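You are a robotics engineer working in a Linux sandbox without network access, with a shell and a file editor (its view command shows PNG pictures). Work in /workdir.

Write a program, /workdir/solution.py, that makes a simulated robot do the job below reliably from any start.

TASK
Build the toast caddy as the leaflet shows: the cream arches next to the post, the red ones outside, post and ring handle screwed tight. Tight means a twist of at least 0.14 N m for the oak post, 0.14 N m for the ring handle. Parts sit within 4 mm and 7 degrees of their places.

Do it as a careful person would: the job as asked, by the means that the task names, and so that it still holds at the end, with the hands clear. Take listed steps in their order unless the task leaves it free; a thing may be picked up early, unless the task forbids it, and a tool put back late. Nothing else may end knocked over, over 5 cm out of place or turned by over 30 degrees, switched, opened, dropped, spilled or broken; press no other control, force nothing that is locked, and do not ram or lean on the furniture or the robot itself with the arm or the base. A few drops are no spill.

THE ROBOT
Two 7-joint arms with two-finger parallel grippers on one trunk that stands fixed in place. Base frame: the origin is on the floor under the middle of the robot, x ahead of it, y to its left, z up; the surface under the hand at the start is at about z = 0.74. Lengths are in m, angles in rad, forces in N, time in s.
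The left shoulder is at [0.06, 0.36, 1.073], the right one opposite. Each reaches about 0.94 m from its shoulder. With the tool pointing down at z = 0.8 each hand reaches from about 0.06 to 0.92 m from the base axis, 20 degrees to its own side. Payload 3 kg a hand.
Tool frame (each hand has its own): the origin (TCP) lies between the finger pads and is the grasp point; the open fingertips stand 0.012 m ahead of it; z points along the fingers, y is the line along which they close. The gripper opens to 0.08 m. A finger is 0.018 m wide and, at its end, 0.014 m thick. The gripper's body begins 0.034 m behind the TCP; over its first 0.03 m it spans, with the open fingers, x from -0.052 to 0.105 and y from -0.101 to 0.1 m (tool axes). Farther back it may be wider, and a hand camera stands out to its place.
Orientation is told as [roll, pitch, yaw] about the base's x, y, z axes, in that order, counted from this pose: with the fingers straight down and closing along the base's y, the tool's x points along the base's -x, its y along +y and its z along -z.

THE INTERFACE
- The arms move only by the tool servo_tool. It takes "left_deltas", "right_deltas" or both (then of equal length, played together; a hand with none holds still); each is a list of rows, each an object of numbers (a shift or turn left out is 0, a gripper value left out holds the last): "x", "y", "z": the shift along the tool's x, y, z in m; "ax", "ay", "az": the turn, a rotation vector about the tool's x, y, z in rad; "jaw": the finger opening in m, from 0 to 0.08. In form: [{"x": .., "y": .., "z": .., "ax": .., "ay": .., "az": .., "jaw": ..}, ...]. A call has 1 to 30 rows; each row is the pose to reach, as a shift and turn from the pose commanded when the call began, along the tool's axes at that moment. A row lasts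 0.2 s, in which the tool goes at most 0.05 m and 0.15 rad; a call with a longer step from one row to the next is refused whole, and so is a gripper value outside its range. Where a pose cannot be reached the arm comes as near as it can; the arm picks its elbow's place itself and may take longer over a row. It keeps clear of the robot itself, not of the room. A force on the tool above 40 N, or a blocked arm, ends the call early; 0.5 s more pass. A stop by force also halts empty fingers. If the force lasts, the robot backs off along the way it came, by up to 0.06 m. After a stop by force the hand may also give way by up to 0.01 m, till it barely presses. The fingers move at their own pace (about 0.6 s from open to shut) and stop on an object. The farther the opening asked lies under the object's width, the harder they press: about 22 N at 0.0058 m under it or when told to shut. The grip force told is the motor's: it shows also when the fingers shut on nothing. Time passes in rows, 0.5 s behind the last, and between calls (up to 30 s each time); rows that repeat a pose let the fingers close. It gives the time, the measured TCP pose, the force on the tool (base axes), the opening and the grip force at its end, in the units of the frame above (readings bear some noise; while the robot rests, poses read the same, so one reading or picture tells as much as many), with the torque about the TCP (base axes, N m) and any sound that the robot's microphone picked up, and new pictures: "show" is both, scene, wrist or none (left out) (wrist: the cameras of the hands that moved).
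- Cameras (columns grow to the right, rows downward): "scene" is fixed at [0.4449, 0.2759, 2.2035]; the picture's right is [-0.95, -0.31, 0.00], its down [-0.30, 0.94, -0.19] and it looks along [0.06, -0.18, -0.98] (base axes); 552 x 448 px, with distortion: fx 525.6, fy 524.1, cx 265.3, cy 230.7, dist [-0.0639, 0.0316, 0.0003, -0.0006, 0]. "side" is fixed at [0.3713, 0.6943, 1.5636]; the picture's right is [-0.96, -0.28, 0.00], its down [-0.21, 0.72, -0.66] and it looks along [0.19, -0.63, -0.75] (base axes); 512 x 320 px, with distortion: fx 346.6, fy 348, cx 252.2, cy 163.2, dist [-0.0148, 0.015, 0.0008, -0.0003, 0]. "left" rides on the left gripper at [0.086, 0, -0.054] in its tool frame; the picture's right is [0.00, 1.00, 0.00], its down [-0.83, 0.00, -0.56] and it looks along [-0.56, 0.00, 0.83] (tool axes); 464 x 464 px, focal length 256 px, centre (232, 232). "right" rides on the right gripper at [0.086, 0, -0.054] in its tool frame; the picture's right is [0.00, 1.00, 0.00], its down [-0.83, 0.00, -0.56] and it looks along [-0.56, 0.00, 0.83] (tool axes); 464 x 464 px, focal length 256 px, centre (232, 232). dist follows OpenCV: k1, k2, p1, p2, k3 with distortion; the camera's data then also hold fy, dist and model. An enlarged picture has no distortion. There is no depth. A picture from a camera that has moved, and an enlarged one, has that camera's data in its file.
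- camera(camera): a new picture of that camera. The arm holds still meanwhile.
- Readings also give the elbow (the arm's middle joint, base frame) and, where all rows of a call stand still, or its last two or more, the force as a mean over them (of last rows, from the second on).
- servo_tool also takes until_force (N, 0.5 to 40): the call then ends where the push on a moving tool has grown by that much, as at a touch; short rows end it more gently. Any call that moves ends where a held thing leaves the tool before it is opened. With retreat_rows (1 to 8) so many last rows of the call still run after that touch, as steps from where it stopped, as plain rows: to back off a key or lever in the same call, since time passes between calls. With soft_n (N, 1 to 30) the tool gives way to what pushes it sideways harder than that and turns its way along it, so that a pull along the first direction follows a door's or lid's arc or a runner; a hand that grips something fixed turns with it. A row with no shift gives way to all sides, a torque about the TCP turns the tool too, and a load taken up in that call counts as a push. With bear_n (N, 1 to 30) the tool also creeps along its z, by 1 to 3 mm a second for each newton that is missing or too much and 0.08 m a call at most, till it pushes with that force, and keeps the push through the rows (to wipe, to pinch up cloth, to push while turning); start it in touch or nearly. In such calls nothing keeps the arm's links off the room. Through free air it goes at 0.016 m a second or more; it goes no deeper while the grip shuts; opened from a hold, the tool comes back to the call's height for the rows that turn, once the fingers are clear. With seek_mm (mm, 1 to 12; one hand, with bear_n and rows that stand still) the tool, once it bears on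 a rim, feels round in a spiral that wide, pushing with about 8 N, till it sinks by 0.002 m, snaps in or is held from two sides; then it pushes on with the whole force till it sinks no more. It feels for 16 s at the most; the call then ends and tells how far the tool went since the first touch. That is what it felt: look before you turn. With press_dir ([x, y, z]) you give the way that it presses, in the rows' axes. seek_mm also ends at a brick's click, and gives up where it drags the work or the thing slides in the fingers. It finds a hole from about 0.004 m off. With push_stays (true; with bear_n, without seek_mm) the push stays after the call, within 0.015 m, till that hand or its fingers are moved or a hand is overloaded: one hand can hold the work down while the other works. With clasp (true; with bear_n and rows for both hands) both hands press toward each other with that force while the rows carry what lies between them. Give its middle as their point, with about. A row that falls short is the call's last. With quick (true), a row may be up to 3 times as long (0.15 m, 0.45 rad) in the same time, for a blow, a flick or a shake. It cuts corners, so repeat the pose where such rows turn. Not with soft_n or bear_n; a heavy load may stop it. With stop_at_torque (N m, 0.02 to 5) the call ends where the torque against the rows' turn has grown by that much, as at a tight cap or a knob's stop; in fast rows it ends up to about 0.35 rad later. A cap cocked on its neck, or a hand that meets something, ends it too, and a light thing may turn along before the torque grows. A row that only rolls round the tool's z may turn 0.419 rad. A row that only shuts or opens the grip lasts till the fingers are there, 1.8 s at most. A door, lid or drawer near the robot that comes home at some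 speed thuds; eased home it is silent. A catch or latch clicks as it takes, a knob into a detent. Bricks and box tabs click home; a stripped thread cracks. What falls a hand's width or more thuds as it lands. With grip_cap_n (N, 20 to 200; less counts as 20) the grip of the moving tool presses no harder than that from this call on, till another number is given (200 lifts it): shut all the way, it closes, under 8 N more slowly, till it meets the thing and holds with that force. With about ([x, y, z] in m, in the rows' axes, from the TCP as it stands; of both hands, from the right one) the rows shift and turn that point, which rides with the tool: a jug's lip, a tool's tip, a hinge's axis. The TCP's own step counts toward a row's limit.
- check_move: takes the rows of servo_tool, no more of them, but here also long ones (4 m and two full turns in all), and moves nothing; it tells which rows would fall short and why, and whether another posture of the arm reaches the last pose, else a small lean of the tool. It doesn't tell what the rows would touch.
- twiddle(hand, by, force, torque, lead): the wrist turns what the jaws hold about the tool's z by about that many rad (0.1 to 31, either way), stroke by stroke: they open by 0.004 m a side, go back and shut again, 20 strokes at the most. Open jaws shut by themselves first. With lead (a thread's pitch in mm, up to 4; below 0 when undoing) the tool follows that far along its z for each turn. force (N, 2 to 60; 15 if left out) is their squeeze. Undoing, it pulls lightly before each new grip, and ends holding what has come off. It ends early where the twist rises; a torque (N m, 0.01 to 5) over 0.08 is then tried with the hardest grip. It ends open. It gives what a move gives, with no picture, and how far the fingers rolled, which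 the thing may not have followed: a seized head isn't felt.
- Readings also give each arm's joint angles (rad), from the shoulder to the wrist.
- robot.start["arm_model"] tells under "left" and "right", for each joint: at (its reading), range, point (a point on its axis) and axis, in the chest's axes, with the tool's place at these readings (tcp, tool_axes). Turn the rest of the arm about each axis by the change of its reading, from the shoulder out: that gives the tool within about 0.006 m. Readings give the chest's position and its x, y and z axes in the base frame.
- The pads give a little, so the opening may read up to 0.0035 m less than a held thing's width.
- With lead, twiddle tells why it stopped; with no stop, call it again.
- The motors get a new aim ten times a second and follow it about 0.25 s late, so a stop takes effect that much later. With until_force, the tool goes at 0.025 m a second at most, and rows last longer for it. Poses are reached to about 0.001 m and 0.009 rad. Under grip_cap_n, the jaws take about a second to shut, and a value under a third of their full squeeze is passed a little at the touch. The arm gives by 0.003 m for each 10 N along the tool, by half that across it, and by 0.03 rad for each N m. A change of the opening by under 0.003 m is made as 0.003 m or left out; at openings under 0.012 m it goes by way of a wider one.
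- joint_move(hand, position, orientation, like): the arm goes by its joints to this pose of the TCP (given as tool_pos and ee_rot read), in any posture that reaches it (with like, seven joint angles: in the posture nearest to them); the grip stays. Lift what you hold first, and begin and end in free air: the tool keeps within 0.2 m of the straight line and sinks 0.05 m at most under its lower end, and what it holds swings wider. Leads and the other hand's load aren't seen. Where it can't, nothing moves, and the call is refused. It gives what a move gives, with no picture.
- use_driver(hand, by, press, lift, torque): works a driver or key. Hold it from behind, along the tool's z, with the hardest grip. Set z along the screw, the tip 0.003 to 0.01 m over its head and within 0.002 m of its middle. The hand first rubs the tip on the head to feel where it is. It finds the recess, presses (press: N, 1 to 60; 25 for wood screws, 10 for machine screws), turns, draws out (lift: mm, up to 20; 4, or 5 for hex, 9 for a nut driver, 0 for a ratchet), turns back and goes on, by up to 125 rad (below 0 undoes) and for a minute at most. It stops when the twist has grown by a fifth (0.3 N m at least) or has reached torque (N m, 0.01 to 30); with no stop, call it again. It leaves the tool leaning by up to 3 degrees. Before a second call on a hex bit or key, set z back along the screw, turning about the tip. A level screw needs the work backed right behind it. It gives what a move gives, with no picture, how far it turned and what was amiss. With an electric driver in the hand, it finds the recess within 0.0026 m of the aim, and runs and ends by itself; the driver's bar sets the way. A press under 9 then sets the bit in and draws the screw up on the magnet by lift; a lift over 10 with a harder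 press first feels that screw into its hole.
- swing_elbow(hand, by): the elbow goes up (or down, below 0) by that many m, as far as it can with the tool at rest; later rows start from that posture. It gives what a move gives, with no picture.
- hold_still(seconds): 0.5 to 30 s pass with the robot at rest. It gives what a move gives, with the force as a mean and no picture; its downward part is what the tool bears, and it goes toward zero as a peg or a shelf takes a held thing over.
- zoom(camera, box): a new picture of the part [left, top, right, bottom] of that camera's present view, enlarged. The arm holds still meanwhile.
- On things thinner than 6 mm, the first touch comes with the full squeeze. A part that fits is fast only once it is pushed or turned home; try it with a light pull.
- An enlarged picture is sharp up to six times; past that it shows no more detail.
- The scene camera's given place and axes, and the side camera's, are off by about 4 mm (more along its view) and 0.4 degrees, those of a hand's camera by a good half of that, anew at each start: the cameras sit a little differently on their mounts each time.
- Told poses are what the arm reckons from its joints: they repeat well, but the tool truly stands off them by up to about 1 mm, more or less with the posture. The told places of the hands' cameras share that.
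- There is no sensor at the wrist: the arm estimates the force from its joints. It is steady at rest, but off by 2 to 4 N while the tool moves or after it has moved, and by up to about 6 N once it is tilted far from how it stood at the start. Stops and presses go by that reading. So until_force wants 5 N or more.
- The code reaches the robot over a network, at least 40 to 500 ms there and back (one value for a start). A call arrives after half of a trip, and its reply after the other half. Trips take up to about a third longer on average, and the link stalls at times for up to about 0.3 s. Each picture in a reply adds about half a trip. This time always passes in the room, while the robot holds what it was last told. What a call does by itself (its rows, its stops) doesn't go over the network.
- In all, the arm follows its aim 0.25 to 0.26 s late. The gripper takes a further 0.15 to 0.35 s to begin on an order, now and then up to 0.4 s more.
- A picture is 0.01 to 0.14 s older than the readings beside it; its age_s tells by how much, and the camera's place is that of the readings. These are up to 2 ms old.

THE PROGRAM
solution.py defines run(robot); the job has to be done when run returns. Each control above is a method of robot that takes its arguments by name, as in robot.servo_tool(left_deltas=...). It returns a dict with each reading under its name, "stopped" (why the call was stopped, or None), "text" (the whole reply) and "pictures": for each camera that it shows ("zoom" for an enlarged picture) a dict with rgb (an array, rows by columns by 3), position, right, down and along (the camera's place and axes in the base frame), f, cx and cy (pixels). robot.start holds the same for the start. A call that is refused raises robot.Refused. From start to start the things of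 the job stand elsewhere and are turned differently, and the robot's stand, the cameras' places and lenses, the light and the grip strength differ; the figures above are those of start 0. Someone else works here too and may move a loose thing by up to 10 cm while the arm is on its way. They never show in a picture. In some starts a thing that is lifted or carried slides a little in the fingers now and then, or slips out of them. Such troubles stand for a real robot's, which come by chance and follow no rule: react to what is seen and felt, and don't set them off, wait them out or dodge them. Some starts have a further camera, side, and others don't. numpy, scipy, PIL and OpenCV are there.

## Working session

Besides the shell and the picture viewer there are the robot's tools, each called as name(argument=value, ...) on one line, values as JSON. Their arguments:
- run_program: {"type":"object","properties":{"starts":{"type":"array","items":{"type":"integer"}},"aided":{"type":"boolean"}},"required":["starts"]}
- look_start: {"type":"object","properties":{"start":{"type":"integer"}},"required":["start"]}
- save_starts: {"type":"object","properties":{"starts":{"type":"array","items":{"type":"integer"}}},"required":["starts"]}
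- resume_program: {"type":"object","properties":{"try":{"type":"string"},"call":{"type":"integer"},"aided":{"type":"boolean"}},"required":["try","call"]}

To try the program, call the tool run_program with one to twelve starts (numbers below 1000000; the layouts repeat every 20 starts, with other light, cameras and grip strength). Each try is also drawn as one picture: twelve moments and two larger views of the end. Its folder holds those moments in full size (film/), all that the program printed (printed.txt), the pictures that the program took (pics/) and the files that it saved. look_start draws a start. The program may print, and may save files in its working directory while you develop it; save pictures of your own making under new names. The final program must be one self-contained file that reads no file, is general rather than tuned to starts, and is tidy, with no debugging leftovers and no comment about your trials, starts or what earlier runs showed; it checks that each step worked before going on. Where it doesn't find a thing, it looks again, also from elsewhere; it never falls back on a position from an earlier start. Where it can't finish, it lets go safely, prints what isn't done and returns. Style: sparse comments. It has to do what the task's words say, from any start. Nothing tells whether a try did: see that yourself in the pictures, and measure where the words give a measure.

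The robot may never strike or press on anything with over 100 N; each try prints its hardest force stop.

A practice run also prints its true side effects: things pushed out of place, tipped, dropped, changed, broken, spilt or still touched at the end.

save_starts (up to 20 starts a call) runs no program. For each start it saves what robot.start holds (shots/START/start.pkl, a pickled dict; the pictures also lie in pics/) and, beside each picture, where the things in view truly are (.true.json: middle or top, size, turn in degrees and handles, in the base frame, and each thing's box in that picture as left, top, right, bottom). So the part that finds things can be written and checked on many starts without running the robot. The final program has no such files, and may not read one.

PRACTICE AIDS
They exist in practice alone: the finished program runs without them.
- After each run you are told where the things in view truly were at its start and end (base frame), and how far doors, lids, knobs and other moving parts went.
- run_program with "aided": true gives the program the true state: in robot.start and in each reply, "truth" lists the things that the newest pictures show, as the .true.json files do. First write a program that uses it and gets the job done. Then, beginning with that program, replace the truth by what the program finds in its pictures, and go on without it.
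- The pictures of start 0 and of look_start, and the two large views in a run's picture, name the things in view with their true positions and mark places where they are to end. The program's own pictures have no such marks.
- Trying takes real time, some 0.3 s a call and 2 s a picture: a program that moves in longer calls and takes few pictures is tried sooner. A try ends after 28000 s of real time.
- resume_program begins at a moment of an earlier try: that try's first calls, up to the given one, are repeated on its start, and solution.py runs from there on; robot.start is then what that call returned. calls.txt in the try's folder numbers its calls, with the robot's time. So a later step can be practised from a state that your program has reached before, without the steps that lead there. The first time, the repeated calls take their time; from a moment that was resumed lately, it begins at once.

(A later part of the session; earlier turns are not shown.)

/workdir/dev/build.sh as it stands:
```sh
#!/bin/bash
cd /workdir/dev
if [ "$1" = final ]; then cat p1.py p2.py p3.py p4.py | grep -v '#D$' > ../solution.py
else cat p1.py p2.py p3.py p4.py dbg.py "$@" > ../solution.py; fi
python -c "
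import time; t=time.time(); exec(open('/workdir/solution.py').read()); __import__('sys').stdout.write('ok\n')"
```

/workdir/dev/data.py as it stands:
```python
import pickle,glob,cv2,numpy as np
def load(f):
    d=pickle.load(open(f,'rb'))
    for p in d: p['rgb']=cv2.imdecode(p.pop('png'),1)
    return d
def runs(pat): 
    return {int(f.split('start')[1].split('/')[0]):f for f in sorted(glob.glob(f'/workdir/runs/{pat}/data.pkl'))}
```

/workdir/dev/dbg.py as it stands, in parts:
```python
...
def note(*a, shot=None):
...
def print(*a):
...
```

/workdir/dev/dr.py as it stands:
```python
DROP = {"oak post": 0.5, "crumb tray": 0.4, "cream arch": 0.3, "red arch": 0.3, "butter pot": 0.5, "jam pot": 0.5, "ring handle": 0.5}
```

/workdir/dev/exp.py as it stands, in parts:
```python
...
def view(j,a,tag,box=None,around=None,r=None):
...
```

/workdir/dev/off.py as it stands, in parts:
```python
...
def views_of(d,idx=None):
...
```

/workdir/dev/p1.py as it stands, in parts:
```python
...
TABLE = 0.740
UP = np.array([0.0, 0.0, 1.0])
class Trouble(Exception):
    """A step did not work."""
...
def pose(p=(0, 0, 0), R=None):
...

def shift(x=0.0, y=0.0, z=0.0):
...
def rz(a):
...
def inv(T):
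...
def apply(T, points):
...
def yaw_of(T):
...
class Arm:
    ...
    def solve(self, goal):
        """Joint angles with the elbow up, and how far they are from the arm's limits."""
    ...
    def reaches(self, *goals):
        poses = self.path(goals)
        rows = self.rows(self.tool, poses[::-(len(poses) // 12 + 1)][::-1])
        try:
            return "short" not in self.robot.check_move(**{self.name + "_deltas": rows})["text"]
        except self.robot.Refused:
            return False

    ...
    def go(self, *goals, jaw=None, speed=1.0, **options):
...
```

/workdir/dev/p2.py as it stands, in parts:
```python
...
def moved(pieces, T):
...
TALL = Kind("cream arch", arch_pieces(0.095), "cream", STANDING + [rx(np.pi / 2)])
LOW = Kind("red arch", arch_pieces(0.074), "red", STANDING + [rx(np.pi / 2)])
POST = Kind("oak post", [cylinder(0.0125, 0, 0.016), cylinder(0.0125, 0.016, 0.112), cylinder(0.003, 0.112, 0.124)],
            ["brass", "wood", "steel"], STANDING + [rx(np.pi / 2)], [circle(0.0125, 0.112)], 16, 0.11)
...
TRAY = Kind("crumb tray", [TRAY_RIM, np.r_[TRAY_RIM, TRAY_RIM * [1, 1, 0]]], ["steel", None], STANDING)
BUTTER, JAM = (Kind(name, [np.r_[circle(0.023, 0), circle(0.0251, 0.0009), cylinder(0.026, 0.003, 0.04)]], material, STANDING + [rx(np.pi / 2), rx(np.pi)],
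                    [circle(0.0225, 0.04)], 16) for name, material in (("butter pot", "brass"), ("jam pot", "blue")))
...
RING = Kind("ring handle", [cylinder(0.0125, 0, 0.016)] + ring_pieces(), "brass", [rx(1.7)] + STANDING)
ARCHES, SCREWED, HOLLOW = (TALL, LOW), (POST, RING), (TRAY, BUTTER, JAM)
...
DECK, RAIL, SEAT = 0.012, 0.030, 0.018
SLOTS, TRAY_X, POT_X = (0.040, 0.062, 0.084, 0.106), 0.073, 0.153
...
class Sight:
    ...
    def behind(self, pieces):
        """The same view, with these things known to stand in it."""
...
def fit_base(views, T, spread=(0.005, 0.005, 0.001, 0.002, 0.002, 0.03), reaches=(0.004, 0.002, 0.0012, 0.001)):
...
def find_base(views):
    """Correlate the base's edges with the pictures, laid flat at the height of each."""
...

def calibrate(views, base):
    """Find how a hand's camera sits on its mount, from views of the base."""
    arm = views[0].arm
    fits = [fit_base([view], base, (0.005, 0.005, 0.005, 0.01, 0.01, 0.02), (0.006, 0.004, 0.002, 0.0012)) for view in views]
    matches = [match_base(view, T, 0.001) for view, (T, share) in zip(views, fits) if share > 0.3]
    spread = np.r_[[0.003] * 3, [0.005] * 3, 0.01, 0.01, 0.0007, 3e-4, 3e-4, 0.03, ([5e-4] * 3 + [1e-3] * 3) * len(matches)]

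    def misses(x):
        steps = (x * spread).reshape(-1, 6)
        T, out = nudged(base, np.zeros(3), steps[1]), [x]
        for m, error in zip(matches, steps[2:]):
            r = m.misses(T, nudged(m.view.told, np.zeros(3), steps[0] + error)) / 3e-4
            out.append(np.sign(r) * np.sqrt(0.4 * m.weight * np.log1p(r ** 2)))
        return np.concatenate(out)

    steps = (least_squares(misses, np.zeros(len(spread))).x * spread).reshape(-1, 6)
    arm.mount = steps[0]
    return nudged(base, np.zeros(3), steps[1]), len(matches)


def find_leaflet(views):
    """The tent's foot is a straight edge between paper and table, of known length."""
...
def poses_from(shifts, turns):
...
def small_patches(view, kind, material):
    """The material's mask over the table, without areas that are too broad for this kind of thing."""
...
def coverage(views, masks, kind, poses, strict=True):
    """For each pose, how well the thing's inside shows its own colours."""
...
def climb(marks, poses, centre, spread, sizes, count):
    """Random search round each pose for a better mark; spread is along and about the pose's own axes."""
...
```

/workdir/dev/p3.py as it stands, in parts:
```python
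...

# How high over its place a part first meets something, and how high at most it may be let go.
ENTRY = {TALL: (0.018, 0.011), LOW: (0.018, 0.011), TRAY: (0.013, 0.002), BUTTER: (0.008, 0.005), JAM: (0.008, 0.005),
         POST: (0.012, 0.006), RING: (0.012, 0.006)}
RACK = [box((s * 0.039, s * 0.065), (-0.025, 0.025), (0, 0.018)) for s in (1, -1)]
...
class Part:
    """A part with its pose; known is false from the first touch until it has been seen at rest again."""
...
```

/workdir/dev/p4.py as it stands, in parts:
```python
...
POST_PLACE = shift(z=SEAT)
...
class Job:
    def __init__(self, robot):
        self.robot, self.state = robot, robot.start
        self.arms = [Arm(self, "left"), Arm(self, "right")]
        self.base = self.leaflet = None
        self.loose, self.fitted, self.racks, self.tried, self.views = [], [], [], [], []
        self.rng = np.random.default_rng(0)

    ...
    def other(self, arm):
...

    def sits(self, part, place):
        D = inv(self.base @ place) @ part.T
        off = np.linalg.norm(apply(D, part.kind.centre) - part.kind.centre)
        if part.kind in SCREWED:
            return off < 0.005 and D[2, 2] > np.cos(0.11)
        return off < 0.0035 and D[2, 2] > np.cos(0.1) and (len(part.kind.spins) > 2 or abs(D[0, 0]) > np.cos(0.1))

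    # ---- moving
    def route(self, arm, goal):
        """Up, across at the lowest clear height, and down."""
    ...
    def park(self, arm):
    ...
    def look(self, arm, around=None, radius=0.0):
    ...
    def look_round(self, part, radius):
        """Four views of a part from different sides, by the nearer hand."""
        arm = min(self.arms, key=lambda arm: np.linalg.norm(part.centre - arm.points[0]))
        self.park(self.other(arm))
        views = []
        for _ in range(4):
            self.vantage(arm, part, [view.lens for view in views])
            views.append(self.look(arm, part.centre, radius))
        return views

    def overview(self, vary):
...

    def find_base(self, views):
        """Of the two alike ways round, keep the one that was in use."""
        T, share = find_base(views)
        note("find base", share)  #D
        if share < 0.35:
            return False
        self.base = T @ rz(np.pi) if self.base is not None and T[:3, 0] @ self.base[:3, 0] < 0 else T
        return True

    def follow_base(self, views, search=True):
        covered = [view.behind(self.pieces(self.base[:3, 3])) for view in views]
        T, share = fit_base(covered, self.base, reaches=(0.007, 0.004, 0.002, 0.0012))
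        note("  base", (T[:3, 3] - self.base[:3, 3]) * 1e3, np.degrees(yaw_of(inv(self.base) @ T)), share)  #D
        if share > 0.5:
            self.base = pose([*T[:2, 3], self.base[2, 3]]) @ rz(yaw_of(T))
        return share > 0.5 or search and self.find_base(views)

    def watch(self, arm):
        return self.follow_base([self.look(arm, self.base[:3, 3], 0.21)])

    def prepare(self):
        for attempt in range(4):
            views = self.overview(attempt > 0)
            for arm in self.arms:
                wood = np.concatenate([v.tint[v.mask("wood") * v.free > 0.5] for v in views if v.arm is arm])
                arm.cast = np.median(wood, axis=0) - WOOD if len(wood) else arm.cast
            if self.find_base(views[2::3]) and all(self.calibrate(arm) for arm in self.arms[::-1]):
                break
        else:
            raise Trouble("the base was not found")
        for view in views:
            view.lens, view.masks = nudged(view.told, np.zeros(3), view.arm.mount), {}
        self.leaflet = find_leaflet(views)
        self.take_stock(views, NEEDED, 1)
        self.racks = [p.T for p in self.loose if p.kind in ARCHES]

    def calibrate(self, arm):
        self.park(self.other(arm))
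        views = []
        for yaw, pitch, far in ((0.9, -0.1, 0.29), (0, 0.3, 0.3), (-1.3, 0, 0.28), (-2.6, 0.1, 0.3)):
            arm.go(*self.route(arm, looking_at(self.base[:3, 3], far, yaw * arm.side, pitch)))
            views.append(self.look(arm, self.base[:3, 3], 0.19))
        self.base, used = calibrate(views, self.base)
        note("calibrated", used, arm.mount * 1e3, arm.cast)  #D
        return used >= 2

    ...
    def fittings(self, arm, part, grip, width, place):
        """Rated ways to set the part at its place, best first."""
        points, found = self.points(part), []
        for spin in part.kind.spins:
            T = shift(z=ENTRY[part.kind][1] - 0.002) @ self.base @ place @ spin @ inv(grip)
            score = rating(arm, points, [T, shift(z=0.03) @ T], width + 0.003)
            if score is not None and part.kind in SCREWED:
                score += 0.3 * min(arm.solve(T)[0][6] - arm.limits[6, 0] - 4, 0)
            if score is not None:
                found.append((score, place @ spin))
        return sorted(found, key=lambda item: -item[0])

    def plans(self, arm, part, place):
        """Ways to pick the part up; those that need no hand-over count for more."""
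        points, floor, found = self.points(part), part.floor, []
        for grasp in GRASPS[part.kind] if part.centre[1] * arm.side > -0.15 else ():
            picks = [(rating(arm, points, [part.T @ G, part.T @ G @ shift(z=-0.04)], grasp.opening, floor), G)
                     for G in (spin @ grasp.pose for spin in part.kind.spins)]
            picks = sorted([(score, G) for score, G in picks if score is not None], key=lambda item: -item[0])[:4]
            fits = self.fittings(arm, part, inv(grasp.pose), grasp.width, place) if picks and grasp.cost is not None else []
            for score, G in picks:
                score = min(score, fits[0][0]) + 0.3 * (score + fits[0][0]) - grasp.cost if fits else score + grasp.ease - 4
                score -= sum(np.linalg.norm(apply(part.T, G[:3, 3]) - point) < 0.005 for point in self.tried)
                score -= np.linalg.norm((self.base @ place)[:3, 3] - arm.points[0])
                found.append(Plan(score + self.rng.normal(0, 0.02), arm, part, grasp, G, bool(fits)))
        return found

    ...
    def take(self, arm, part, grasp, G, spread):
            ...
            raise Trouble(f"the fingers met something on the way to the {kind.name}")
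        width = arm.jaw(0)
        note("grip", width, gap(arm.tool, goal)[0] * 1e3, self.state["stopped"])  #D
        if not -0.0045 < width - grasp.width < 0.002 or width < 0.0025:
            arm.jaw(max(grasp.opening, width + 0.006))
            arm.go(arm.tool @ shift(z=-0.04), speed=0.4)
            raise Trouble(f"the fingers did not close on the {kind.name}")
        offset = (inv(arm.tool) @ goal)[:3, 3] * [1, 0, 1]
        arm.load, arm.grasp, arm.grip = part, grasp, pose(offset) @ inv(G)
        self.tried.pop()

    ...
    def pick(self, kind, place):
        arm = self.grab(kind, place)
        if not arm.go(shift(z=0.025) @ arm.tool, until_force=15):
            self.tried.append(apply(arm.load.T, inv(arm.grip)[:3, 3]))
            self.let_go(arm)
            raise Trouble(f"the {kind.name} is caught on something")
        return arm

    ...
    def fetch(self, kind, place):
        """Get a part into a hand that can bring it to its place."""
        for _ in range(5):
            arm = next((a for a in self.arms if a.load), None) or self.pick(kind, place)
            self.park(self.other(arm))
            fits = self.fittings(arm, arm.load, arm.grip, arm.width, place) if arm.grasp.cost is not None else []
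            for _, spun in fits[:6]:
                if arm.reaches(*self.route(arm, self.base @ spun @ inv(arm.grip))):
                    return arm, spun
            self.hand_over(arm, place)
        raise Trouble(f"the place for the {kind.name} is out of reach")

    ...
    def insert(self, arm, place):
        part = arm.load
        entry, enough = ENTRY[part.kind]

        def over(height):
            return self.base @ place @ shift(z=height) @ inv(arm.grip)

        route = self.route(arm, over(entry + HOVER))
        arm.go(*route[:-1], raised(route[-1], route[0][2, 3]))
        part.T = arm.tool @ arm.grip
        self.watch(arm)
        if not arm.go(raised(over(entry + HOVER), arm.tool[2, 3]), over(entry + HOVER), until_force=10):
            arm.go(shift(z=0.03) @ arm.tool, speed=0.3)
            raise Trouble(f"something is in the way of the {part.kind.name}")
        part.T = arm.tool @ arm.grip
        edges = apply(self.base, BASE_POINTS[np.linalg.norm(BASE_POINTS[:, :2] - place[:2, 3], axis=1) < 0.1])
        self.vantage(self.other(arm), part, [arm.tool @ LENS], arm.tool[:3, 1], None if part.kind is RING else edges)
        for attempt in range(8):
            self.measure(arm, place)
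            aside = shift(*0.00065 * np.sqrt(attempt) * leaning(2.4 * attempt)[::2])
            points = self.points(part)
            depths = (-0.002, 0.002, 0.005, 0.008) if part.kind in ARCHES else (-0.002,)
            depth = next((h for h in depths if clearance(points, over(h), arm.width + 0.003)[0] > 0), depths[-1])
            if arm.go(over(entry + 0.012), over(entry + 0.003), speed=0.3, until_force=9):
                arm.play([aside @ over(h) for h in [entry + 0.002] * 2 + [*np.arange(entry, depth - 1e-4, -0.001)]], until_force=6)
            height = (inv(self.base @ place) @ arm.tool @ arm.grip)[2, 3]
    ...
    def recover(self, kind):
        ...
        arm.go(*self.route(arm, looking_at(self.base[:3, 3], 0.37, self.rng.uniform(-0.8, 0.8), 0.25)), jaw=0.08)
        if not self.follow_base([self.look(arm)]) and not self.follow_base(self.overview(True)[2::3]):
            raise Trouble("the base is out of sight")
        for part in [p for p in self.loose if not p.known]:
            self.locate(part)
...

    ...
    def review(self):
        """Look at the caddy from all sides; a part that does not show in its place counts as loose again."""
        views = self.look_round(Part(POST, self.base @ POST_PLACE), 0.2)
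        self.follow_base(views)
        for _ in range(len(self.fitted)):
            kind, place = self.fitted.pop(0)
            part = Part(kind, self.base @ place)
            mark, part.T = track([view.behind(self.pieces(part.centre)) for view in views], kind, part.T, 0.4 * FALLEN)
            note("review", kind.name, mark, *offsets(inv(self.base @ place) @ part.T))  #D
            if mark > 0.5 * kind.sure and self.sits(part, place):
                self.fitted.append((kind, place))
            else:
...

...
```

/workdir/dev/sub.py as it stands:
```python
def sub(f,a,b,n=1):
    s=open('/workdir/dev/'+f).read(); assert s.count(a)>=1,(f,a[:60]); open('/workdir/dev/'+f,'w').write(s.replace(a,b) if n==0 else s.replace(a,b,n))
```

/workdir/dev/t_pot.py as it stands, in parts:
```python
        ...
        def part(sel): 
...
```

View /workdir/dev/m.png

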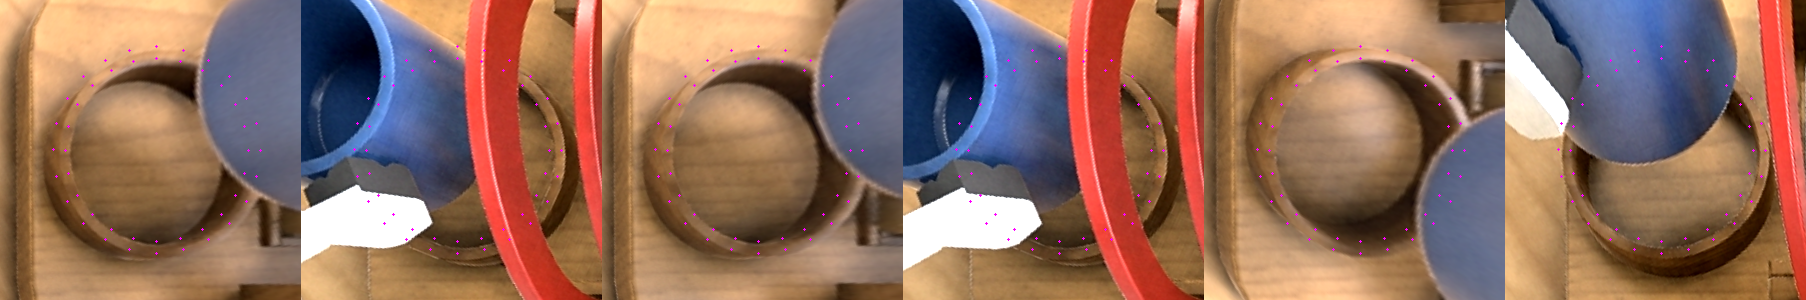

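```bash
cd /workdir/dev; cat > t_a.py <<'E'
from off import *
d=load('/workdir/runs/015_start26/data.pkl')
for i in list(range(84,90))+list(range(103,114))+[129,130,131]:
    p=d[i]; T=p['tool']; print(i,p['hand'],T[:3,3],'z',T[:3,2],'x',T[:3,0])
E
python t_a.py; cat t_plan.py; grep -E "vantage" ../runs/015*/log.txt | awk '$4<100 {print $1,$2,$4,$5,$6}' | cut -c 13- | tr '\n' ';' | sed 's/log.txt//g; s/_start//g'
```

```text
84 left [0.65 0.01 0.86] z [-0.04  0.56 -0.82] x [-0.06  0.82  0.57]
85 right [0.58 0.12 1.19] z [-0.14  0.15 -0.98] x [-0.67  0.71  0.21]
86 left [ 0.65 -0.02  0.86] z [-0.04  0.59 -0.81] x [-0.05  0.8   0.59]
87 right [0.58 0.12 1.19] z [-0.14  0.15 -0.98] x [-0.67  0.71  0.21]
88 left [0.52 0.52 0.93] z [-0.09 -0.28 -0.96] x [ 0.3   0.91 -0.29]
89 left [0.53 0.4  0.85] z [-0.44  0.05 -0.9 ] x [-0.89  0.09  0.45]
103 right [ 0.53 -0.31  0.84] z [-0.57  0.01 -0.82] x [-0.82 -0.    0.57]
104 right [0.48 0.08 0.94] z [ 0.04 -0.56 -0.83] x [ 0.05 -0.83  0.56]
105 right [0.48 0.08 0.94] z [ 0.04 -0.57 -0.82] x [ 0.05 -0.82  0.57]
106 right [0.48 0.08 0.94] z [ 0.04 -0.57 -0.82] x [ 0.05 -0.82  0.57]
107 left [0.52 0.01 1.01] z [-0.2  -0.13 -0.97] x [-0.8  -0.55  0.24]
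108 right [ 0.51 -0.59  0.94] z [-0.06  0.17 -0.98] x [ 0.36 -0.91 -0.19]
109 right [ 0.54 -0.49  0.84] z [-0.56  0.   -0.83] x [-0.83 -0.01  0.56]
110 right [ 0.48 -0.    0.94] z [-0.04  0.56 -0.83] x [-0.06  0.82  0.56]
111 right [0.48 0.   0.86] z [-0.04  0.56 -0.83] x [-0.06  0.82  0.56]
112 left [0.55 0.14 0.99] z [-0.15 -0.23 -0.96] x [ 0.55  0.79 -0.27]
113 right [ 0.48 -0.03  0.86] z [-0.04  0.62 -0.79] x [-0.05  0.79  0.62]
129 left [ 0.46 -0.    0.92] z [-0.03  0.56 -0.83] x [-0.06  0.83  0.56]
130 left [ 0.46 -0.    0.86] z [-0.04  0.56 -0.83] x [-0.06  0.82  0.56]
131 right [0.56 0.16 1.19] z [ 0.05  0.05 -1.  ] x [0.67 0.74 0.07]
from off import *
from truth import truth
import pickle
class R:
    class Refused(Exception): pass
K={'tall arch':TALL,'low arch':LOW,'jam pot':JAM,'butter pot':BUTTER,'crumb tray':TRAY,'ring handle':RING,'oak post':POST}
def setup(s):
    r=R(); r.start=pickle.load(open(f'/workdir/shots/{s}/start.pkl','rb')); j=Job(r)
    for t in truth(s):
        c=np.array(t['centre']); Y=rz(np.radians(t['yaw']))
        if 'base' in t['name']: j.base=pose(c-[0,0,.015])@Y
        elif 'leaflet' in t['name']: j.leaflet=pose([*c[:2],TABLE])@Y@rz(np.pi/2)@shift(-.0965)
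        elif t['name'] in K:
            k=K[t['name']]
            if k in (TALL,LOW): Y=Y@rz(np.pi/2)
            if k is RING: Y=Y@rx(np.radians(t['tilt']))
            j.loose.append(Part(k,pose(c)@Y@pose(-k.centre)))
    j.racks=[p.T for p in j.loose if p.kind in(TALL,LOW)]
    return j
if __name__=='__main__':
  for s in (map(int,sys.argv[1:]) if sys.argv[1:] else range(20)):
    j=setup(s); t0=time.time(); e,r=j.far_end(); out=[f'{r:.3f}']
    if r>REACH+.005: j.base=j.base@shift(-e*min((r-REACH)/.85,.09))
    for kind,place in j.steps():
        opts=[(plan,arm,part) for part in j.loose if part.kind is kind for arm in j.arms for plan in j.plans(arm,part,place)]
        opts.sort(key=lambda o:-o[0].score)
        if not opts: out.append(kind.name[:4]+' NONE'); part=next(p for p in j.loose if p.kind is kind)
        else:
            plan,arm,part=opts[0]; gi=[g is plan.grasp for g in GRASPS[kind]].index(True)
            ex='' if plan.fits else f'x{len(j.exchanges(arm,part,inv(plan.pick),plan.grasp.width,place))}'
            if kind in(TRAY,RING,JAM,BUTTER) or plan.score<2.6: out.append(f'{kind.name[:2]}{arm.name[0].upper()}{gi}:{plan.score:.1f}{ex}')
        j.loose.remove(part); j.fitted.append((kind,place))
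    print(s,' '.join(out),f'{time.time()-t0:.0f}s',flush=True)
start21/:16 t79 83 0.69 0.69;start21/:42 t229 96 0.59 0.59;start21/:72 t313 52 0.72 0.72;start21/:87 t358 47 0.58 0.58;start21/:117 t449 87 0.63 0.63;start21/:132 t492 43 0.39 0.39;start21/:147 t534 26 0.44 0.44;start21/:177 t624 73 0.59 0.59;start21/:199 t662 86 0.81 0.81;start21/:204 t687 87 0.53 0.53;start21/:219 t728 65 0.54 0.54;start21/:239 t798 87 0.58 0.58;start24/:16 t90 71 0.69 0.69;start24/:40 t239 89 0.54 0.54;start24/:100 t438 52 0.61 0.61;start24/:115 t488 48 0.63 0.63;start24/:145 t590 76 0.6 0.6;start24/:160 t643 88 0.51 0.51;start24/:213 t808 28 0.38 0.38;start24/:248 t878 50 0.76 0.76;start24/:268 t947 63 0.63 0.63;start26/:16 t88 74 0.67 0.67;start26/:40 t247 94 0.6 0.62;start26/:120 t527 54 0.4 0.59;start26/:135 t582 61 0.2 0.47;start26/:158 t664 47 0.11 0.28;start26/:187 t758 80 0.58 0.58;start26/:204 t818 78 0.34 0.47;start26/:260 t1051 50 0.25 0.4;start26/:275 t1108 37 0.62 0.62;start26/:318 t1239 78 0.63 0.63;start29/:16 t77 61 0.71 0.71;start29/:40 t207 97 0.71 0.71;start29/:55 t249 44 0.68 0.68;start29/:85 t345 92 0.65 0.65;start29/:100 t388 34 0.7 0.74;start29/:146 t536 76 0.5 0.5;start29/:161 t584 53 0.47 0.47;start29/:176 t629 33 0.42 0.42;start29/:191 t673 84 0.34 0.34;start29/:206 t713 33 0.47 0.47;start29/:226 t778 47 0.57 0.57;
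```

```bash
cd /workdir/dev; cat > t_fb.py <<'E'
from off import *
for s,(x,y,yaw) in {26:(.564,.045,4),29:(.67,-.042,-89),21:(.552,-.031,94)}.items():
    d=load(f'/workdir/runs/015_start{s}/data.pkl'); B=shift(x,y,TABLE)@rz(np.radians(yaw))
    idx=[i for i in range(len(d)-60,len(d)) if d[i]['f']<260 and abs(d[i]['tool'][1,3])<.22]
    arms,vs=views_of(d,idx[-6:]); out=[]
    pieces=[p for k,pl in [(POST,POST_PLACE),(RING,shift(z=.13))]+[(TRAY,shift(q*TRAY_X,0,DECK)) for q in(1,-1)]+[(JAM,shift(q*POT_X,0,DECK)) for q in(1,-1)]+[(TALL if i<2 else LOW,shift(q*u,0,DECK)@rz(np.pi/2)) for q in (1,-1) for i,u in enumerate(SLOTS)] for p in moved(k.pieces,B@pl)]
    for k in range(0,6,2):
        T,sh=find_base(vs[k:k+2]); T2,sh2=fit_base([v.behind(pieces) for v in vs[k:k+2]],B)
        out.append(f'{(T[:2,3]-B[:2,3])*1e3} {np.degrees(yaw_of(T)):.0f} {sh:.2f} true {sh2:.2f}')
    print(s,*out,sep=' | ')
E
python t_fb.py
```

```text
26 | [-2.69 -1.53] 4 0.15 true 0.37 | [-49.05 -25.27] 4 0.13 true 0.42 | [-2.97 -0.7 ] 4 0.17 true 0.38
29 | [-22.53   3.44] -90 0.11 true 0.40 | [-22.34  -0.  ] -90 0.10 true 0.38 | [-21.89   5.96] -89 0.15 true 0.35
21 | [-24.35   3.02] -87 0.11 true 0.35 | [  3.98 -73.52] 83 0.05 true 0.39 | [-4.27 22.45] -87 0.14 true 0.46
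```

```bash
cd /workdir/dev; cat > ed.py <<'E'
from sub import sub
sub('p2.py','''def calibrate(views, base):''','''def find_loaded(views, base, fitted):
    """Where a base has gone whose edges are largely hidden, from the parts that it carries."""
    rng, count = np.random.default_rng(4), 20000
    masks = {kind: [{m: small_patches(view, kind, m) for m in kind.samples} for view in views] for kind, _ in fitted}

    def marks(poses):
        return sum(coverage(views, masks[kind], kind, poses @ place) for kind, place in fitted)

    poses = base @ poses_from(rng.uniform(-0.11, 0.11, (count, 3)) * [1, 1, 0], np.outer(rng.normal(0, 0.3, count), UP))
    poses, score = climb(marks, poses[np.argsort(-marks(poses))[:30]], np.zeros(3), [0.006, 0.006, 0, 0, 0, 0.05], (2, 1, 0.5, 0.25), 60)
    T = poses[score.argmax()]
    pieces = [piece for kind, place in fitted for piece in moved(kind.pieces, T @ place)]
    return fit_base([view.behind(pieces) for view in views], T)


def calibrate(views, base):''')
sub('p4.py','''    def find_base(self, views):
        """Of the two alike ways round, keep the one that was in use."""
        T, share = find_base(views)
        note("find base", share)  #D
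        if share < 0.35:
            return False
        self.base = T @ rz(np.pi) if self.base is not None and T[:3, 0] @ self.base[:3, 0] < 0 else T
        return True

    def follow_base(self, views, search=True):
        covered = [view.behind(self.pieces(self.base[:3, 3])) for view in views]
        T, share = fit_base(covered, self.base, reaches=(0.007, 0.004, 0.002, 0.0012))
        note("  base", (T[:3, 3] - self.base[:3, 3]) * 1e3, np.degrees(yaw_of(inv(self.base) @ T)), share)  #D
        if share > 0.5:
            self.base = pose([*T[:2, 3], self.base[2, 3]]) @ rz(yaw_of(T))
        return share > 0.5 or search and self.find_base(views)
''','''    def follow_base(self, views, search=True):
        """Find the base again; of its two alike ways round, keep the one that is in use."""
        covered, enough = [view.behind(self.pieces(self.base[:3, 3])) for view in views], 0.5 - 0.016 * len(self.fitted)
        T, share = fit_base(covered, self.base, reaches=(0.007, 0.004, 0.002, 0.0012))
        note("  base", (T[:3, 3] - self.base[:3, 3]) * 1e3, np.degrees(yaw_of(inv(self.base) @ T)), share)  #D
        if search and share < enough:
            T, share = find_loaded(views, self.base, self.fitted) if len(self.fitted) > 4 else find_base(views)
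            enough -= 0.1 * (len(self.fitted) <= 4)
            note("find base", share)  #D
        if share >= enough:
            self.base = shift(*T[:2, 3], self.level) @ rz(yaw_of(T) + np.pi * (T[:3, 0] @ self.base[:3, 0] < 0))
        return share >= enough
''')
sub('p4.py','''            if self.find_base(views[2::3]) and all(''','''            self.base, share = find_base(views[2::3])
            if share > 0.35 and all(''')
sub('p4.py','''        self.leaflet = find_leaflet(views)
''','''        self.level, self.leaflet = self.base[2, 3], find_leaflet(views)
''')
sub('p4.py','''        self.base = self.leaflet = None
''','''        self.base = self.level = self.leaflet = None
''')
sub('p4.py','''        note("calibrated", used, arm.mount * 1e3, arm.cast)  #D''','''        note("calibrated", used, arm.mount * 1e3, arm.cast, self.base[2, 3] * 1e3 - 740)  #D''')
sub('p4.py','''    def sits(self, part, place):
        D = inv(self.base @ place) @ part.T
        off = np.linalg.norm(apply(D, part.kind.centre) - part.kind.centre)
        if part.kind in SCREWED:
            return off < 0.005 and D[2, 2] > np.cos(0.11)
        return off < 0.0035 and D[2, 2] > np.cos(0.1) and (len(part.kind.spins) > 2 or abs(D[0, 0]) > np.cos(0.1))
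''','''    def sits(self, part, place, ease=1.0):
        D, straight = inv(self.base @ place) @ part.T, np.cos(0.115 * ease)
        any_way = part.kind is RING or len(part.kind.spins) > 2
        near = np.linalg.norm(D[:3, 3]) < ease * (0.005 if part.kind in SCREWED else 0.004)
        return near and D[2, 2] > straight and (any_way or abs(D[0, 0]) > straight)
''')
sub('p4.py','''                found.append((score, place @ spin))''','''                found.append((score - 0.8 * arm.side * T[1, 2], place @ spin))''')
sub('p4.py','''    def plans(self, arm, part, place):''','''    def reachable(self, arm, fits, grip):
        return next((spun for _, spun in fits[:6] if arm.reaches(*self.route(arm, self.base @ spun @ inv(grip)))), None)

    def plans(self, arm, part, place):''')
sub('p4.py','''arm, part, grasp, G, bool(fits)))''','''arm, part, grasp, G, fits))''')
sub('p4.py','''                    self.park(self.other(arm))
                    if arm.reaches(*self.route(arm, T @ shift(z=-0.04)), T):
                        note("chose", arm.name, kind.name, plan.part.centre * 1e3, plan.score, plan.fits, direct,''','''                    self.park(self.other(arm))
                    if direct and plan.fits and self.reachable(arm, plan.fits, inv(plan.grasp.pose)) is None:
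                        continue
                    if arm.reaches(*self.route(arm, T @ shift(z=-0.04)), T):
                        note("chose", arm.name, kind.name, plan.part.centre * 1e3, plan.score, len(plan.fits), direct,''')
sub('p4.py','''            for _, spun in fits[:6]:
                if arm.reaches(*self.route(arm, self.base @ spun @ inv(arm.grip))):
                    return arm, spun
''','''            spun = self.reachable(arm, fits, arm.grip)
            if spun is not None:
                return arm, spun
''')
sub('p4.py','''        arm.load, arm.grasp, arm.grip = part, grasp, pose(offset) @ inv(G)
''','''        arm.load, arm.grasp, arm.grip = part, grasp, pose(offset) @ inv(grasp.pose)
        part.T = arm.tool @ arm.grip
''')
sub('p4.py','''            self.tried.append(apply(arm.load.T, inv(arm.grip)[:3, 3]))''','''            self.tried.append(apply(arm.load.T, arm.grasp.pose[:3, 3]))''')
sub('p4.py','''        entry, enough = ENTRY[part.kind]
''','''        entry, enough, play = ENTRY[part.kind]
''')
sub('p4.py','''shift(*0.00065 * np.sqrt(attempt)''','''shift(*play * np.sqrt(attempt)''')
sub('p3.py','''# How high over its place a part first meets something, and how high at most it may be let go.
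ENTRY = {TALL: (0.018, 0.011), LOW: (0.018, 0.011), TRAY: (0.013, 0.002), BUTTER: (0.008, 0.005), JAM: (0.008, 0.005),
         POST: (0.012, 0.006), RING: (0.012, 0.006)}''','''# How high over its place a part first meets something, how high at most it may be let go, and the step in feeling for it.
ENTRY = {TALL: (0.018, 0.011, 0.00065), LOW: (0.018, 0.011, 0.00065), TRAY: (0.013, 0.002, 0.0009),
         BUTTER: (0.008, 0.0055, 0.0012), JAM: (0.008, 0.0055, 0.0012), POST: (0.012, 0.006, 0.0008), RING: (0.012, 0.006, 0.0008)}''')
sub('p4.py','''        if not self.follow_base([self.look(arm)]) and not self.follow_base(self.overview(True)[2::3]):
            raise Trouble("the base is out of sight")
''','''        if not self.follow_base([self.look(arm, self.base[:3, 3], 0.25)]):
            self.follow_base(self.overview(True)[2::3])
''')
sub('p4.py','''        """Look at the caddy from all sides; a part that does not show in its place counts as loose again."""
        views = self.look_round(Part(POST, self.base @ POST_PLACE), 0.2)
        self.follow_base(views)
        for _ in range(len(self.fitted)):
            kind, place = self.fitted.pop(0)
''','''        """Look at the caddy from all sides; a part that is clearly not in its place counts as loose again."""
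        views = self.look_round(Part(POST, self.base @ POST_PLACE), 0.2)
        for _ in range(len(self.fitted) - 1) if self.follow_base(views) else ():
            kind, place = self.fitted.pop(1)
''')
sub('p4.py','''and self.sits(part, place):
                self.fitted''','''and self.sits(part, place, 1.8):
                self.fitted''')
sub('p1.py','''            return "short" not in self.robot.check_move(**{self.name + "_deltas": rows})["text"]
''','''            text = self.robot.check_move(**{self.name + "_deltas": rows})["text"]  #D
            if "short" in text: note("    no reach", self.name, goals[-1][:3, 3] * 1e3, goals[-1][:3, 2], self.solve(goals[-1])[1], text[:140], text[140:280])  #D
            return "short" not in text  #D
            return "short" not in self.robot.check_move(**{self.name + "_deltas": rows})["text"]
''')
E
python ed.py; sed -i 's/T,sh=find_base(vs\[k:k+2\]);/T,sh=find_loaded(vs[k:k+2],B@shift(.05,-.04)@rz(.2),F);/; s/^    pieces=\[p for k,pl in \(.*\) for p in moved(k.pieces,B@pl)\]/    F=\1; F[4:6]=[(BUTTER if (B@pl)[1,3]>B[1,3] else JAM,pl) for _,pl in F[4:6]]; pieces=[p for k,pl in F for p in moved(k.pieces,B@pl)]/' t_fb.py; time python t_fb.py
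```

```text
26 | [-2.54 -1.74] 4 0.39 true 0.37 | [-2.13 -1.45] 4 0.40 true 0.42 | [-2.   -0.45] 4 0.42 true 0.38
29 | [-0.87  0.98] -89 0.37 true 0.40 | [-0.55  1.83] -89 0.46 true 0.38 | [-0.56  1.42] -89 0.38 true 0.35
21 | [-2.18 -0.37] 92 0.37 true 0.35 | [-2.19  1.86] 94 0.42 true 0.39 | [-2.85  0.08] 94 0.49 true 0.46
real	0m33.512s
user	0m32.601s
sys	0m1.436s
```

```bash
cd /workdir/dev
./build.sh dr.py
```

```text
ok
```

run_program(starts=[20,22,23,25,27,28], aided=true)

```text
start 20: the program ran to its end; ended at 1478 s after 818 calls; force stops 0; side effects: none; picture: runs/016_start20/film.png
truly, at the start (base frame, m): toast caddy base middle [0.606, -0.022, 0.755], turned 12.0 degrees; tall arch middle [0.537, 0.334, 0.795], turned -90.0 degrees; tall arch middle [0.537, 0.264, 0.795], turned -90.0 degrees; low arch middle [0.537, 0.369, 0.785], turned -90.0 degrees; low arch middle [0.537, 0.299, 0.785], turned -90.0 degrees; tall arch middle [0.517, -0.287, 0.795], turned -88.0 degrees; tall arch middle [0.519, -0.322, 0.795], turned -88.0 degrees; low arch middle [0.516, -0.252, 0.785], turned -88.0 degrees; low arch middle [0.52, -0.356, 0.785], turned -88.0 degrees; crumb tray middle [0.683, 0.173, 0.747], turned -29.0 degrees; butter pot middle [0.716, 0.438, 0.768], turned -101.0 degrees; crumb tray middle [0.635, -0.213, 0.755], turned 123.0 degrees; jam pot middle [0.71, -0.362, 0.768], turned -88.0 degrees; oak post middle [0.647, 0.412, 0.81], turned -90.0 degrees; ring handle middle [0.664, -0.438, 0.752], turned 178.0 degrees; teal drying board middle [0.612, 0.337, 0.753], turned -90.0 degrees
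truly, at the end (base frame, m): toast caddy base middle [0.585, -0.023, 0.755], turned 11.0 degrees; tall arch middle [0.643, -0.012, 0.8], turned 11.0 degrees; tall arch middle [0.527, -0.035, 0.8], turned 11.0 degrees; low arch middle [0.505, -0.04, 0.789], turned 11.0 degrees; low arch middle [0.481, -0.044, 0.789], turned 11.0 degrees; tall arch middle [0.622, -0.016, 0.8], turned -169.0 degrees; tall arch middle [0.546, -0.032, 0.8], turned -169.0 degrees; low arch middle [0.689, -0.002, 0.789], turned -169.0 degrees; low arch middle [0.668, -0.007, 0.789], turned -169.0 degrees; crumb tray middle [0.657, -0.01, 0.759], turned 11.0 degrees; butter pot middle [0.735, 0.007, 0.772], turned -58.0 degrees; crumb tray middle [0.513, -0.037, 0.759], turned 11.0 degrees; jam pot middle [0.435, -0.052, 0.772], turned -48.0 degrees; oak post middle [0.585, -0.023, 0.82], turned 37.0 degrees; ring handle middle [0.585, -0.023, 0.903], turned 11.0 degrees; teal drying board middle [0.594, -0.321, 0.753], turned -88.0 degrees
The toast caddy is built.

start 22: the program crashed; ended at 265 s after 164 calls; force stops 0; side effects: none; picture: runs/016_start22/film.png
truly, at the start (base frame, m): toast caddy base middle [0.644, 0.06, 0.755], turned -103.0 degrees; tall arch middle [0.525, 0.386, 0.795], turned -85.0 degrees; tall arch middle [0.532, 0.316, 0.795], turned -85.0 degrees; low arch middle [0.522, 0.421, 0.785], turned -85.0 degrees; low arch middle [0.528, 0.351, 0.785], turned -85.0 degrees; tall arch middle [0.52, -0.237, 0.795], turned -90.0 degrees; tall arch middle [0.52, -0.272, 0.795], turned -90.0 degrees; low arch middle [0.52, -0.202, 0.785], turned -90.0 degrees; low arch middle [0.52, -0.307, 0.785], turned -90.0 degrees; crumb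 tray middle [0.659, 0.357, 0.755], turned -85.0 degrees; butter pot middle [0.756, 0.353, 0.768], turned 19.0 degrees; crumb tray middle [0.658, -0.214, 0.755], turned -151.0 degrees; jam pot middle [0.71, -0.32, 0.768], turned -90.0 degrees; oak post middle [0.627, 0.474, 0.81], turned -85.0 degrees; ring handle middle [0.61, -0.358, 0.757], turned -111.0 degrees; teal drying board middle [0.595, -0.275, 0.753], turned -90.0 degrees
truly, at the end (base frame, m): toast caddy base middle [0.643, 0.059, 0.755], turned -103.0 degrees; tall arch middle [0.525, 0.386, 0.795], turned -85.0 degrees; tall arch middle [0.532, 0.316, 0.795], turned -85.0 degrees; low arch middle [0.522, 0.421, 0.785], turned -85.0 degrees; low arch middle [0.528, 0.351, 0.785], turned -85.0 degrees; tall arch middle [0.52, -0.237, 0.795], turned -90.0 degrees; tall arch middle [0.52, -0.272, 0.795], turned -90.0 degrees; low arch middle [0.52, -0.202, 0.785], turned -90.0 degrees; low arch middle [0.52, -0.307, 0.785], turned -90.0 degrees; crumb tray middle [0.659, 0.357, 0.755], turned -85.0 degrees; butter pot middle [0.756, 0.353, 0.768], turned 19.0 degrees; crumb tray middle [0.658, -0.214, 0.755], turned -151.0 degrees; jam pot middle [0.71, -0.32, 0.768], turned -90.0 degrees; oak post middle [0.643, 0.059, 0.823], turned 53.0 degrees; ring handle middle [0.61, -0.358, 0.757], turned -111.0 degrees; toast caddy leaflet middle [0.932, 0.004, 0.873], turned -80.0 degrees
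Traceback (most recent call last):
  File "solution.py", line 1719, in run
    job.build()
    ~~~~~~~~~^^
  File "solution.py", line 1711, in build
    self.fill(steps)
    ~~~~~~~~~^^^^^^^
  File "solution.py", line 1706, in fill
    self.do(kind, place)
    ~~~~~~~^^^^^^^^^^^^^
  File "solution.py", line 1682, in do
    return self.fit(kind, place)
           ~~~~~~~~^^^^^^^^^^^^^
  File "solution.py", line 1624, in fit
    self.screw(arm, place)
    ~~~~~~~~~~^^^^^^^^^^^^
  File "solution.py", line 1563, in screw
    self.regrip(arm, place)
    ~~~~~~~~~~~^^^^^^^^^^^^
  File "solution.py", line 1545, in regrip
    back = max(a for a in ahead + step * np.arange(-1, 16) if wrist + a < arm.limits[6, 1] - 0.3)
ValueError: max() iterable argument is empty

start 23: the program ran to its end; ended at 1461 s after 893 calls; force stops 0; side effects: none; picture: runs/016_start23/film.png
truly, at the start (base frame, m): toast caddy base middle [0.55, 0.057, 0.755], turned 82.0 degrees; tall arch middle [0.366, 0.376, 0.795], turned -91.0 degrees; tall arch middle [0.365, 0.306, 0.795], turned -91.0 degrees; low arch middle [0.367, 0.411, 0.785], turned -91.0 degrees; low arch middle [0.366, 0.341, 0.785], turned -91.0 degrees; tall arch middle [0.37, -0.237, 0.795], turned -90.0 degrees; tall arch middle [0.37, -0.272, 0.795], turned -90.0 degrees; low arch middle [0.37, -0.202, 0.785], turned -90.0 degrees; low arch middle [0.37, -0.307, 0.785], turned -90.0 degrees; crumb tray middle [0.478, 0.336, 0.755], turned -123.0 degrees; butter pot middle [0.578, 0.466, 0.768], turned 31.0 degrees; crumb tray middle [0.522, -0.242, 0.755], turned -16.0 degrees; jam pot middle [0.56, -0.32, 0.768], turned -90.0 degrees; oak post middle [0.478, 0.452, 0.81], turned -91.0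 degrees; ring handle middle [0.452, -0.428, 0.749], turned 146.0 degrees; teal drying board middle [0.445, -0.275, 0.753], turned -90.0 degrees
truly, at the end (base frame, m): toast caddy base middle [0.55, 0.057, 0.755], turned 81.0 degrees; tall arch middle [0.559, 0.116, 0.8], turned -99.0 degrees; tall arch middle [0.541, -0.006, 0.8], turned 81.0 degrees; low arch middle [0.563, 0.138, 0.789], turned 81.0 degrees; low arch middle [0.565, 0.161, 0.789], turned -99.0 degrees; tall arch middle [0.545, 0.02, 0.8], turned -99.0 degrees; tall arch middle [0.556, 0.094, 0.8], turned -99.0 degrees; low arch middle [0.537, -0.026, 0.789], turned -99.0 degrees; low arch middle [0.533, -0.048, 0.789], turned -99.0 degrees; crumb tray middle [0.562, 0.128, 0.759], turned 81.0 degrees; butter pot middle [0.573, 0.208, 0.772], turned 78.0 degrees; crumb tray middle [0.539, -0.016, 0.759], turned -99.0 degrees; jam pot middle [0.526, -0.094, 0.772], turned 177.0 degrees; oak post middle [0.55, 0.057, 0.82], turned -142.0 degrees; ring handle middle [0.441, 0.036, 0.749], turned -25.0 degrees; teal drying board middle [0.441, 0.377, 0.753], turned -91.0 degrees
Not done: the ring handle could not be fitted. Not fitted: 1 ring handle

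start 25: the program ran to its end; ended at 488 s after 273 calls; force stops 0; side effects: none; picture: runs/016_start25/film.png
truly, at the start (base frame, m): toast caddy base middle [0.63, 0.05, 0.755], turned -90.0 degrees; tall arch middle [0.52, 0.372, 0.795], turned -90.0 degrees; tall arch middle [0.52, 0.302, 0.795], turned -90.0 degrees; low arch middle [0.52, 0.407, 0.785], turned -90.0 degrees; low arch middle [0.52, 0.337, 0.785], turned -90.0 degrees; tall arch middle [0.52, -0.237, 0.795], turned -90.0 degrees; tall arch middle [0.52, -0.272, 0.795], turned -90.0 degrees; low arch middle [0.52, -0.202, 0.785], turned -90.0 degrees; low arch middle [0.52, -0.307, 0.785], turned -90.0 degrees; crumb tray middle [0.685, 0.298, 0.755], turned 117.0 degrees; butter pot middle [0.484, 0.494, 0.765], turned -40.0 degrees; crumb tray middle [0.676, -0.198, 0.755], turned -150.0 degrees; jam pot middle [0.71, -0.32, 0.768], turned -90.0 degrees; oak post middle [0.63, 0.45, 0.81], turned -90.0 degrees; ring handle middle [0.544, -0.357, 0.757], turned -107.0 degrees; teal drying board middle [0.595, -0.275, 0.753], turned -90.0 degrees
truly, at the end (base frame, m): toast caddy base middle [0.63, 0.05, 0.755], turned -90.0 degrees; tall arch middle [0.52, 0.372, 0.795], turned -90.0 degrees; tall arch middle [0.52, 0.302, 0.795], turned -90.0 degrees; low arch middle [0.52, 0.407, 0.785], turned -90.0 degrees; low arch middle [0.52, 0.337, 0.785], turned -90.0 degrees; tall arch middle [0.52, -0.237, 0.795], turned -90.0 degrees; tall arch middle [0.52, -0.272, 0.795], turned -90.0 degrees; low arch middle [0.52, -0.202, 0.785], turned -90.0 degrees; low arch middle [0.52, -0.307, 0.785], turned -90.0 degrees; crumb tray middle [0.685, 0.298, 0.755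], turned 117.0 degrees; butter pot middle [0.484, 0.494, 0.765], turned -40.0 degrees; crumb tray middle [0.676, -0.198, 0.755], turned -150.0 degrees; jam pot middle [0.71, -0.32, 0.768], turned -90.0 degrees; oak post middle [0.566, 0.249, 0.752], turned 91.0 degrees; ring handle middle [0.544, -0.357, 0.757], turned -107.0 degrees; teal drying board middle [0.595, 0.375, 0.753], turned -90.0 degrees
Not done: the oak post could not be fitted. Not fitted: 4 cream arch, 4 red arch, 1 jam pot, 1 butter pot, 2 crumb tray, 1 ring handle, 1 oak post

start 27: the program ran to its end; ended at 1544 s after 742 calls; force stops 0; side effects: none; picture: runs/016_start27/film.png
truly, at the start (base frame, m): toast caddy base middle [0.569, 0.09, 0.755], turned -88.0 degrees; tall arch middle [0.42, 0.422, 0.795], turned -90.0 degrees; tall arch middle [0.42, 0.352, 0.795], turned -90.0 degrees; low arch middle [0.42, 0.457, 0.785], turned -90.0 degrees; low arch middle [0.42, 0.387, 0.785], turned -90.0 degrees; tall arch middle [0.423, -0.184, 0.795], turned -91.0 degrees; tall arch middle [0.422, -0.219, 0.795], turned -91.0 degrees; low arch middle [0.423, -0.149, 0.785], turned -91.0 degrees; low arch middle [0.422, -0.254, 0.785], turned -91.0 degrees; crumb tray middle [0.571, 0.333, 0.755], turned 6.0 degrees; butter pot middle [0.603, 0.515, 0.768], turned -119.0 degrees; crumb tray middle [0.534, -0.219, 0.755], turned -75.0 degrees; jam pot middle [0.612, -0.27, 0.768], turned -91.0 degrees; oak post middle [0.53, 0.5, 0.81], turned -90.0 degrees; ring handle middle [0.532, -0.323, 0.757], turned 165.0 degrees; teal drying board middle [0.495, 0.425, 0.753], turned -90.0 degrees
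truly, at the end (base frame, m): toast caddy base middle [0.567, 0.089, 0.755], turned -88.0 degrees; tall arch middle [0.566, 0.127, 0.8], turned -88.0 degrees; tall arch middle [0.568, 0.026, 0.8], turned -88.0 degrees; low arch middle [0.564, 0.195, 0.789], turned -89.0 degrees; low arch middle [0.565, 0.171, 0.789], turned -88.0 degrees; tall arch middle [0.568, 0.048, 0.8], turned 92.0 degrees; tall arch middle [0.565, 0.149, 0.8], turned 92.0 degrees; low arch middle [0.569, 0.005, 0.789], turned 92.0 degrees; low arch middle [0.57, -0.017, 0.789], turned 92.0 degrees; crumb tray middle [0.569, 0.016, 0.759], turned 92.0 degrees; butter pot middle [0.563, 0.242, 0.772], turned -166.0 degrees; crumb tray middle [0.564, 0.162, 0.759], turned 91.0 degrees; jam pot middle [0.571, -0.063, 0.772], turned -91.0 degrees; oak post middle [0.567, 0.089, 0.82], turned -37.0 degrees; ring handle middle [0.567, 0.089, 0.903], turned 91.0 degrees; teal drying board middle [0.495, 0.425, 0.753], turned -90.0 degrees
The toast caddy is built.

start 28: the program ran to its end; ended at 2261 s after 1127 calls; force stops 7, the hardest at 40 N; side effects: none; picture: runs/016_start28/film.png
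truly, at the start (base frame, m): toast caddy base middle [0.48, -0.1, 0.755], turned -90.0 degrees; tall arch middle [0.365, 0.21, 0.795], turned -85.0 degrees; tall arch middle [0.372, 0.14, 0.795], turned -85.0 degrees; low arch middle [0.362, 0.245, 0.785], turned -85.0 degrees; low arch middle [0.368, 0.175, 0.785], turned -85.0 degrees; tall arch middle [0.364, -0.376, 0.795], turned -89.0 degrees; tall arch middle [0.365, -0.411, 0.795], turned -89.0 degrees; low arch middle [0.363, -0.341, 0.785], turned -89.0 degrees; low arch middle [0.365, -0.446, 0.785], turned -89.0 degrees; crumb tray middle [0.567, 0.21, 0.755], turned 166.0 degrees; butter pot middle [0.59, 0.134, 0.768], turned 7.0 degrees; crumb tray middle [0.537, -0.348, 0.755], turned 0.0 degrees; jam pot middle [0.556, -0.456, 0.768], turned -89.0 degrees; oak post middle [0.468, 0.297, 0.81], turned -85.0 degrees; ring handle middle [0.341, -0.529, 0.752], turned 173.0 degrees; teal drying board middle [0.44, -0.413, 0.753], turned -89.0 degrees
truly, at the end (base frame, m): toast caddy base middle [0.48, -0.099, 0.755], turned -91.0 degrees; tall arch middle [0.48, -0.04, 0.8], turned -91.0 degrees; tall arch middle [0.481, -0.062, 0.8], turned 89.0 degrees; low arch middle [0.481, 0.006, 0.789], turned -91.0 degrees; low arch middle [0.481, -0.017, 0.789], turned -91.0 degrees; tall arch middle [0.48, -0.137, 0.8], turned -91.0 degrees; tall arch middle [0.479, -0.159, 0.8], turned 89.0 degrees; low arch middle [0.479, -0.205, 0.789], turned -91.0 degrees; low arch middle [0.478, -0.182, 0.789], turned -91.0 degrees; crumb tray middle [0.481, -0.027, 0.759], turned 89.0 degrees; butter pot middle [0.482, 0.054, 0.772], turned -123.0 degrees; crumb tray middle [0.479, -0.172, 0.759], turned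 -91.0 degrees; jam pot middle [0.478, -0.252, 0.772], turned -62.0 degrees; oak post middle [0.48, -0.099, 0.82], turned 142.0 degrees; ring handle middle [0.361, -0.437, 0.757], turned 168.0 degrees; teal drying board middle [0.44, -0.414, 0.753], turned -89.0 degrees
Not done: the ring handle could not be fitted. Not fitted: 1 ring handle
```

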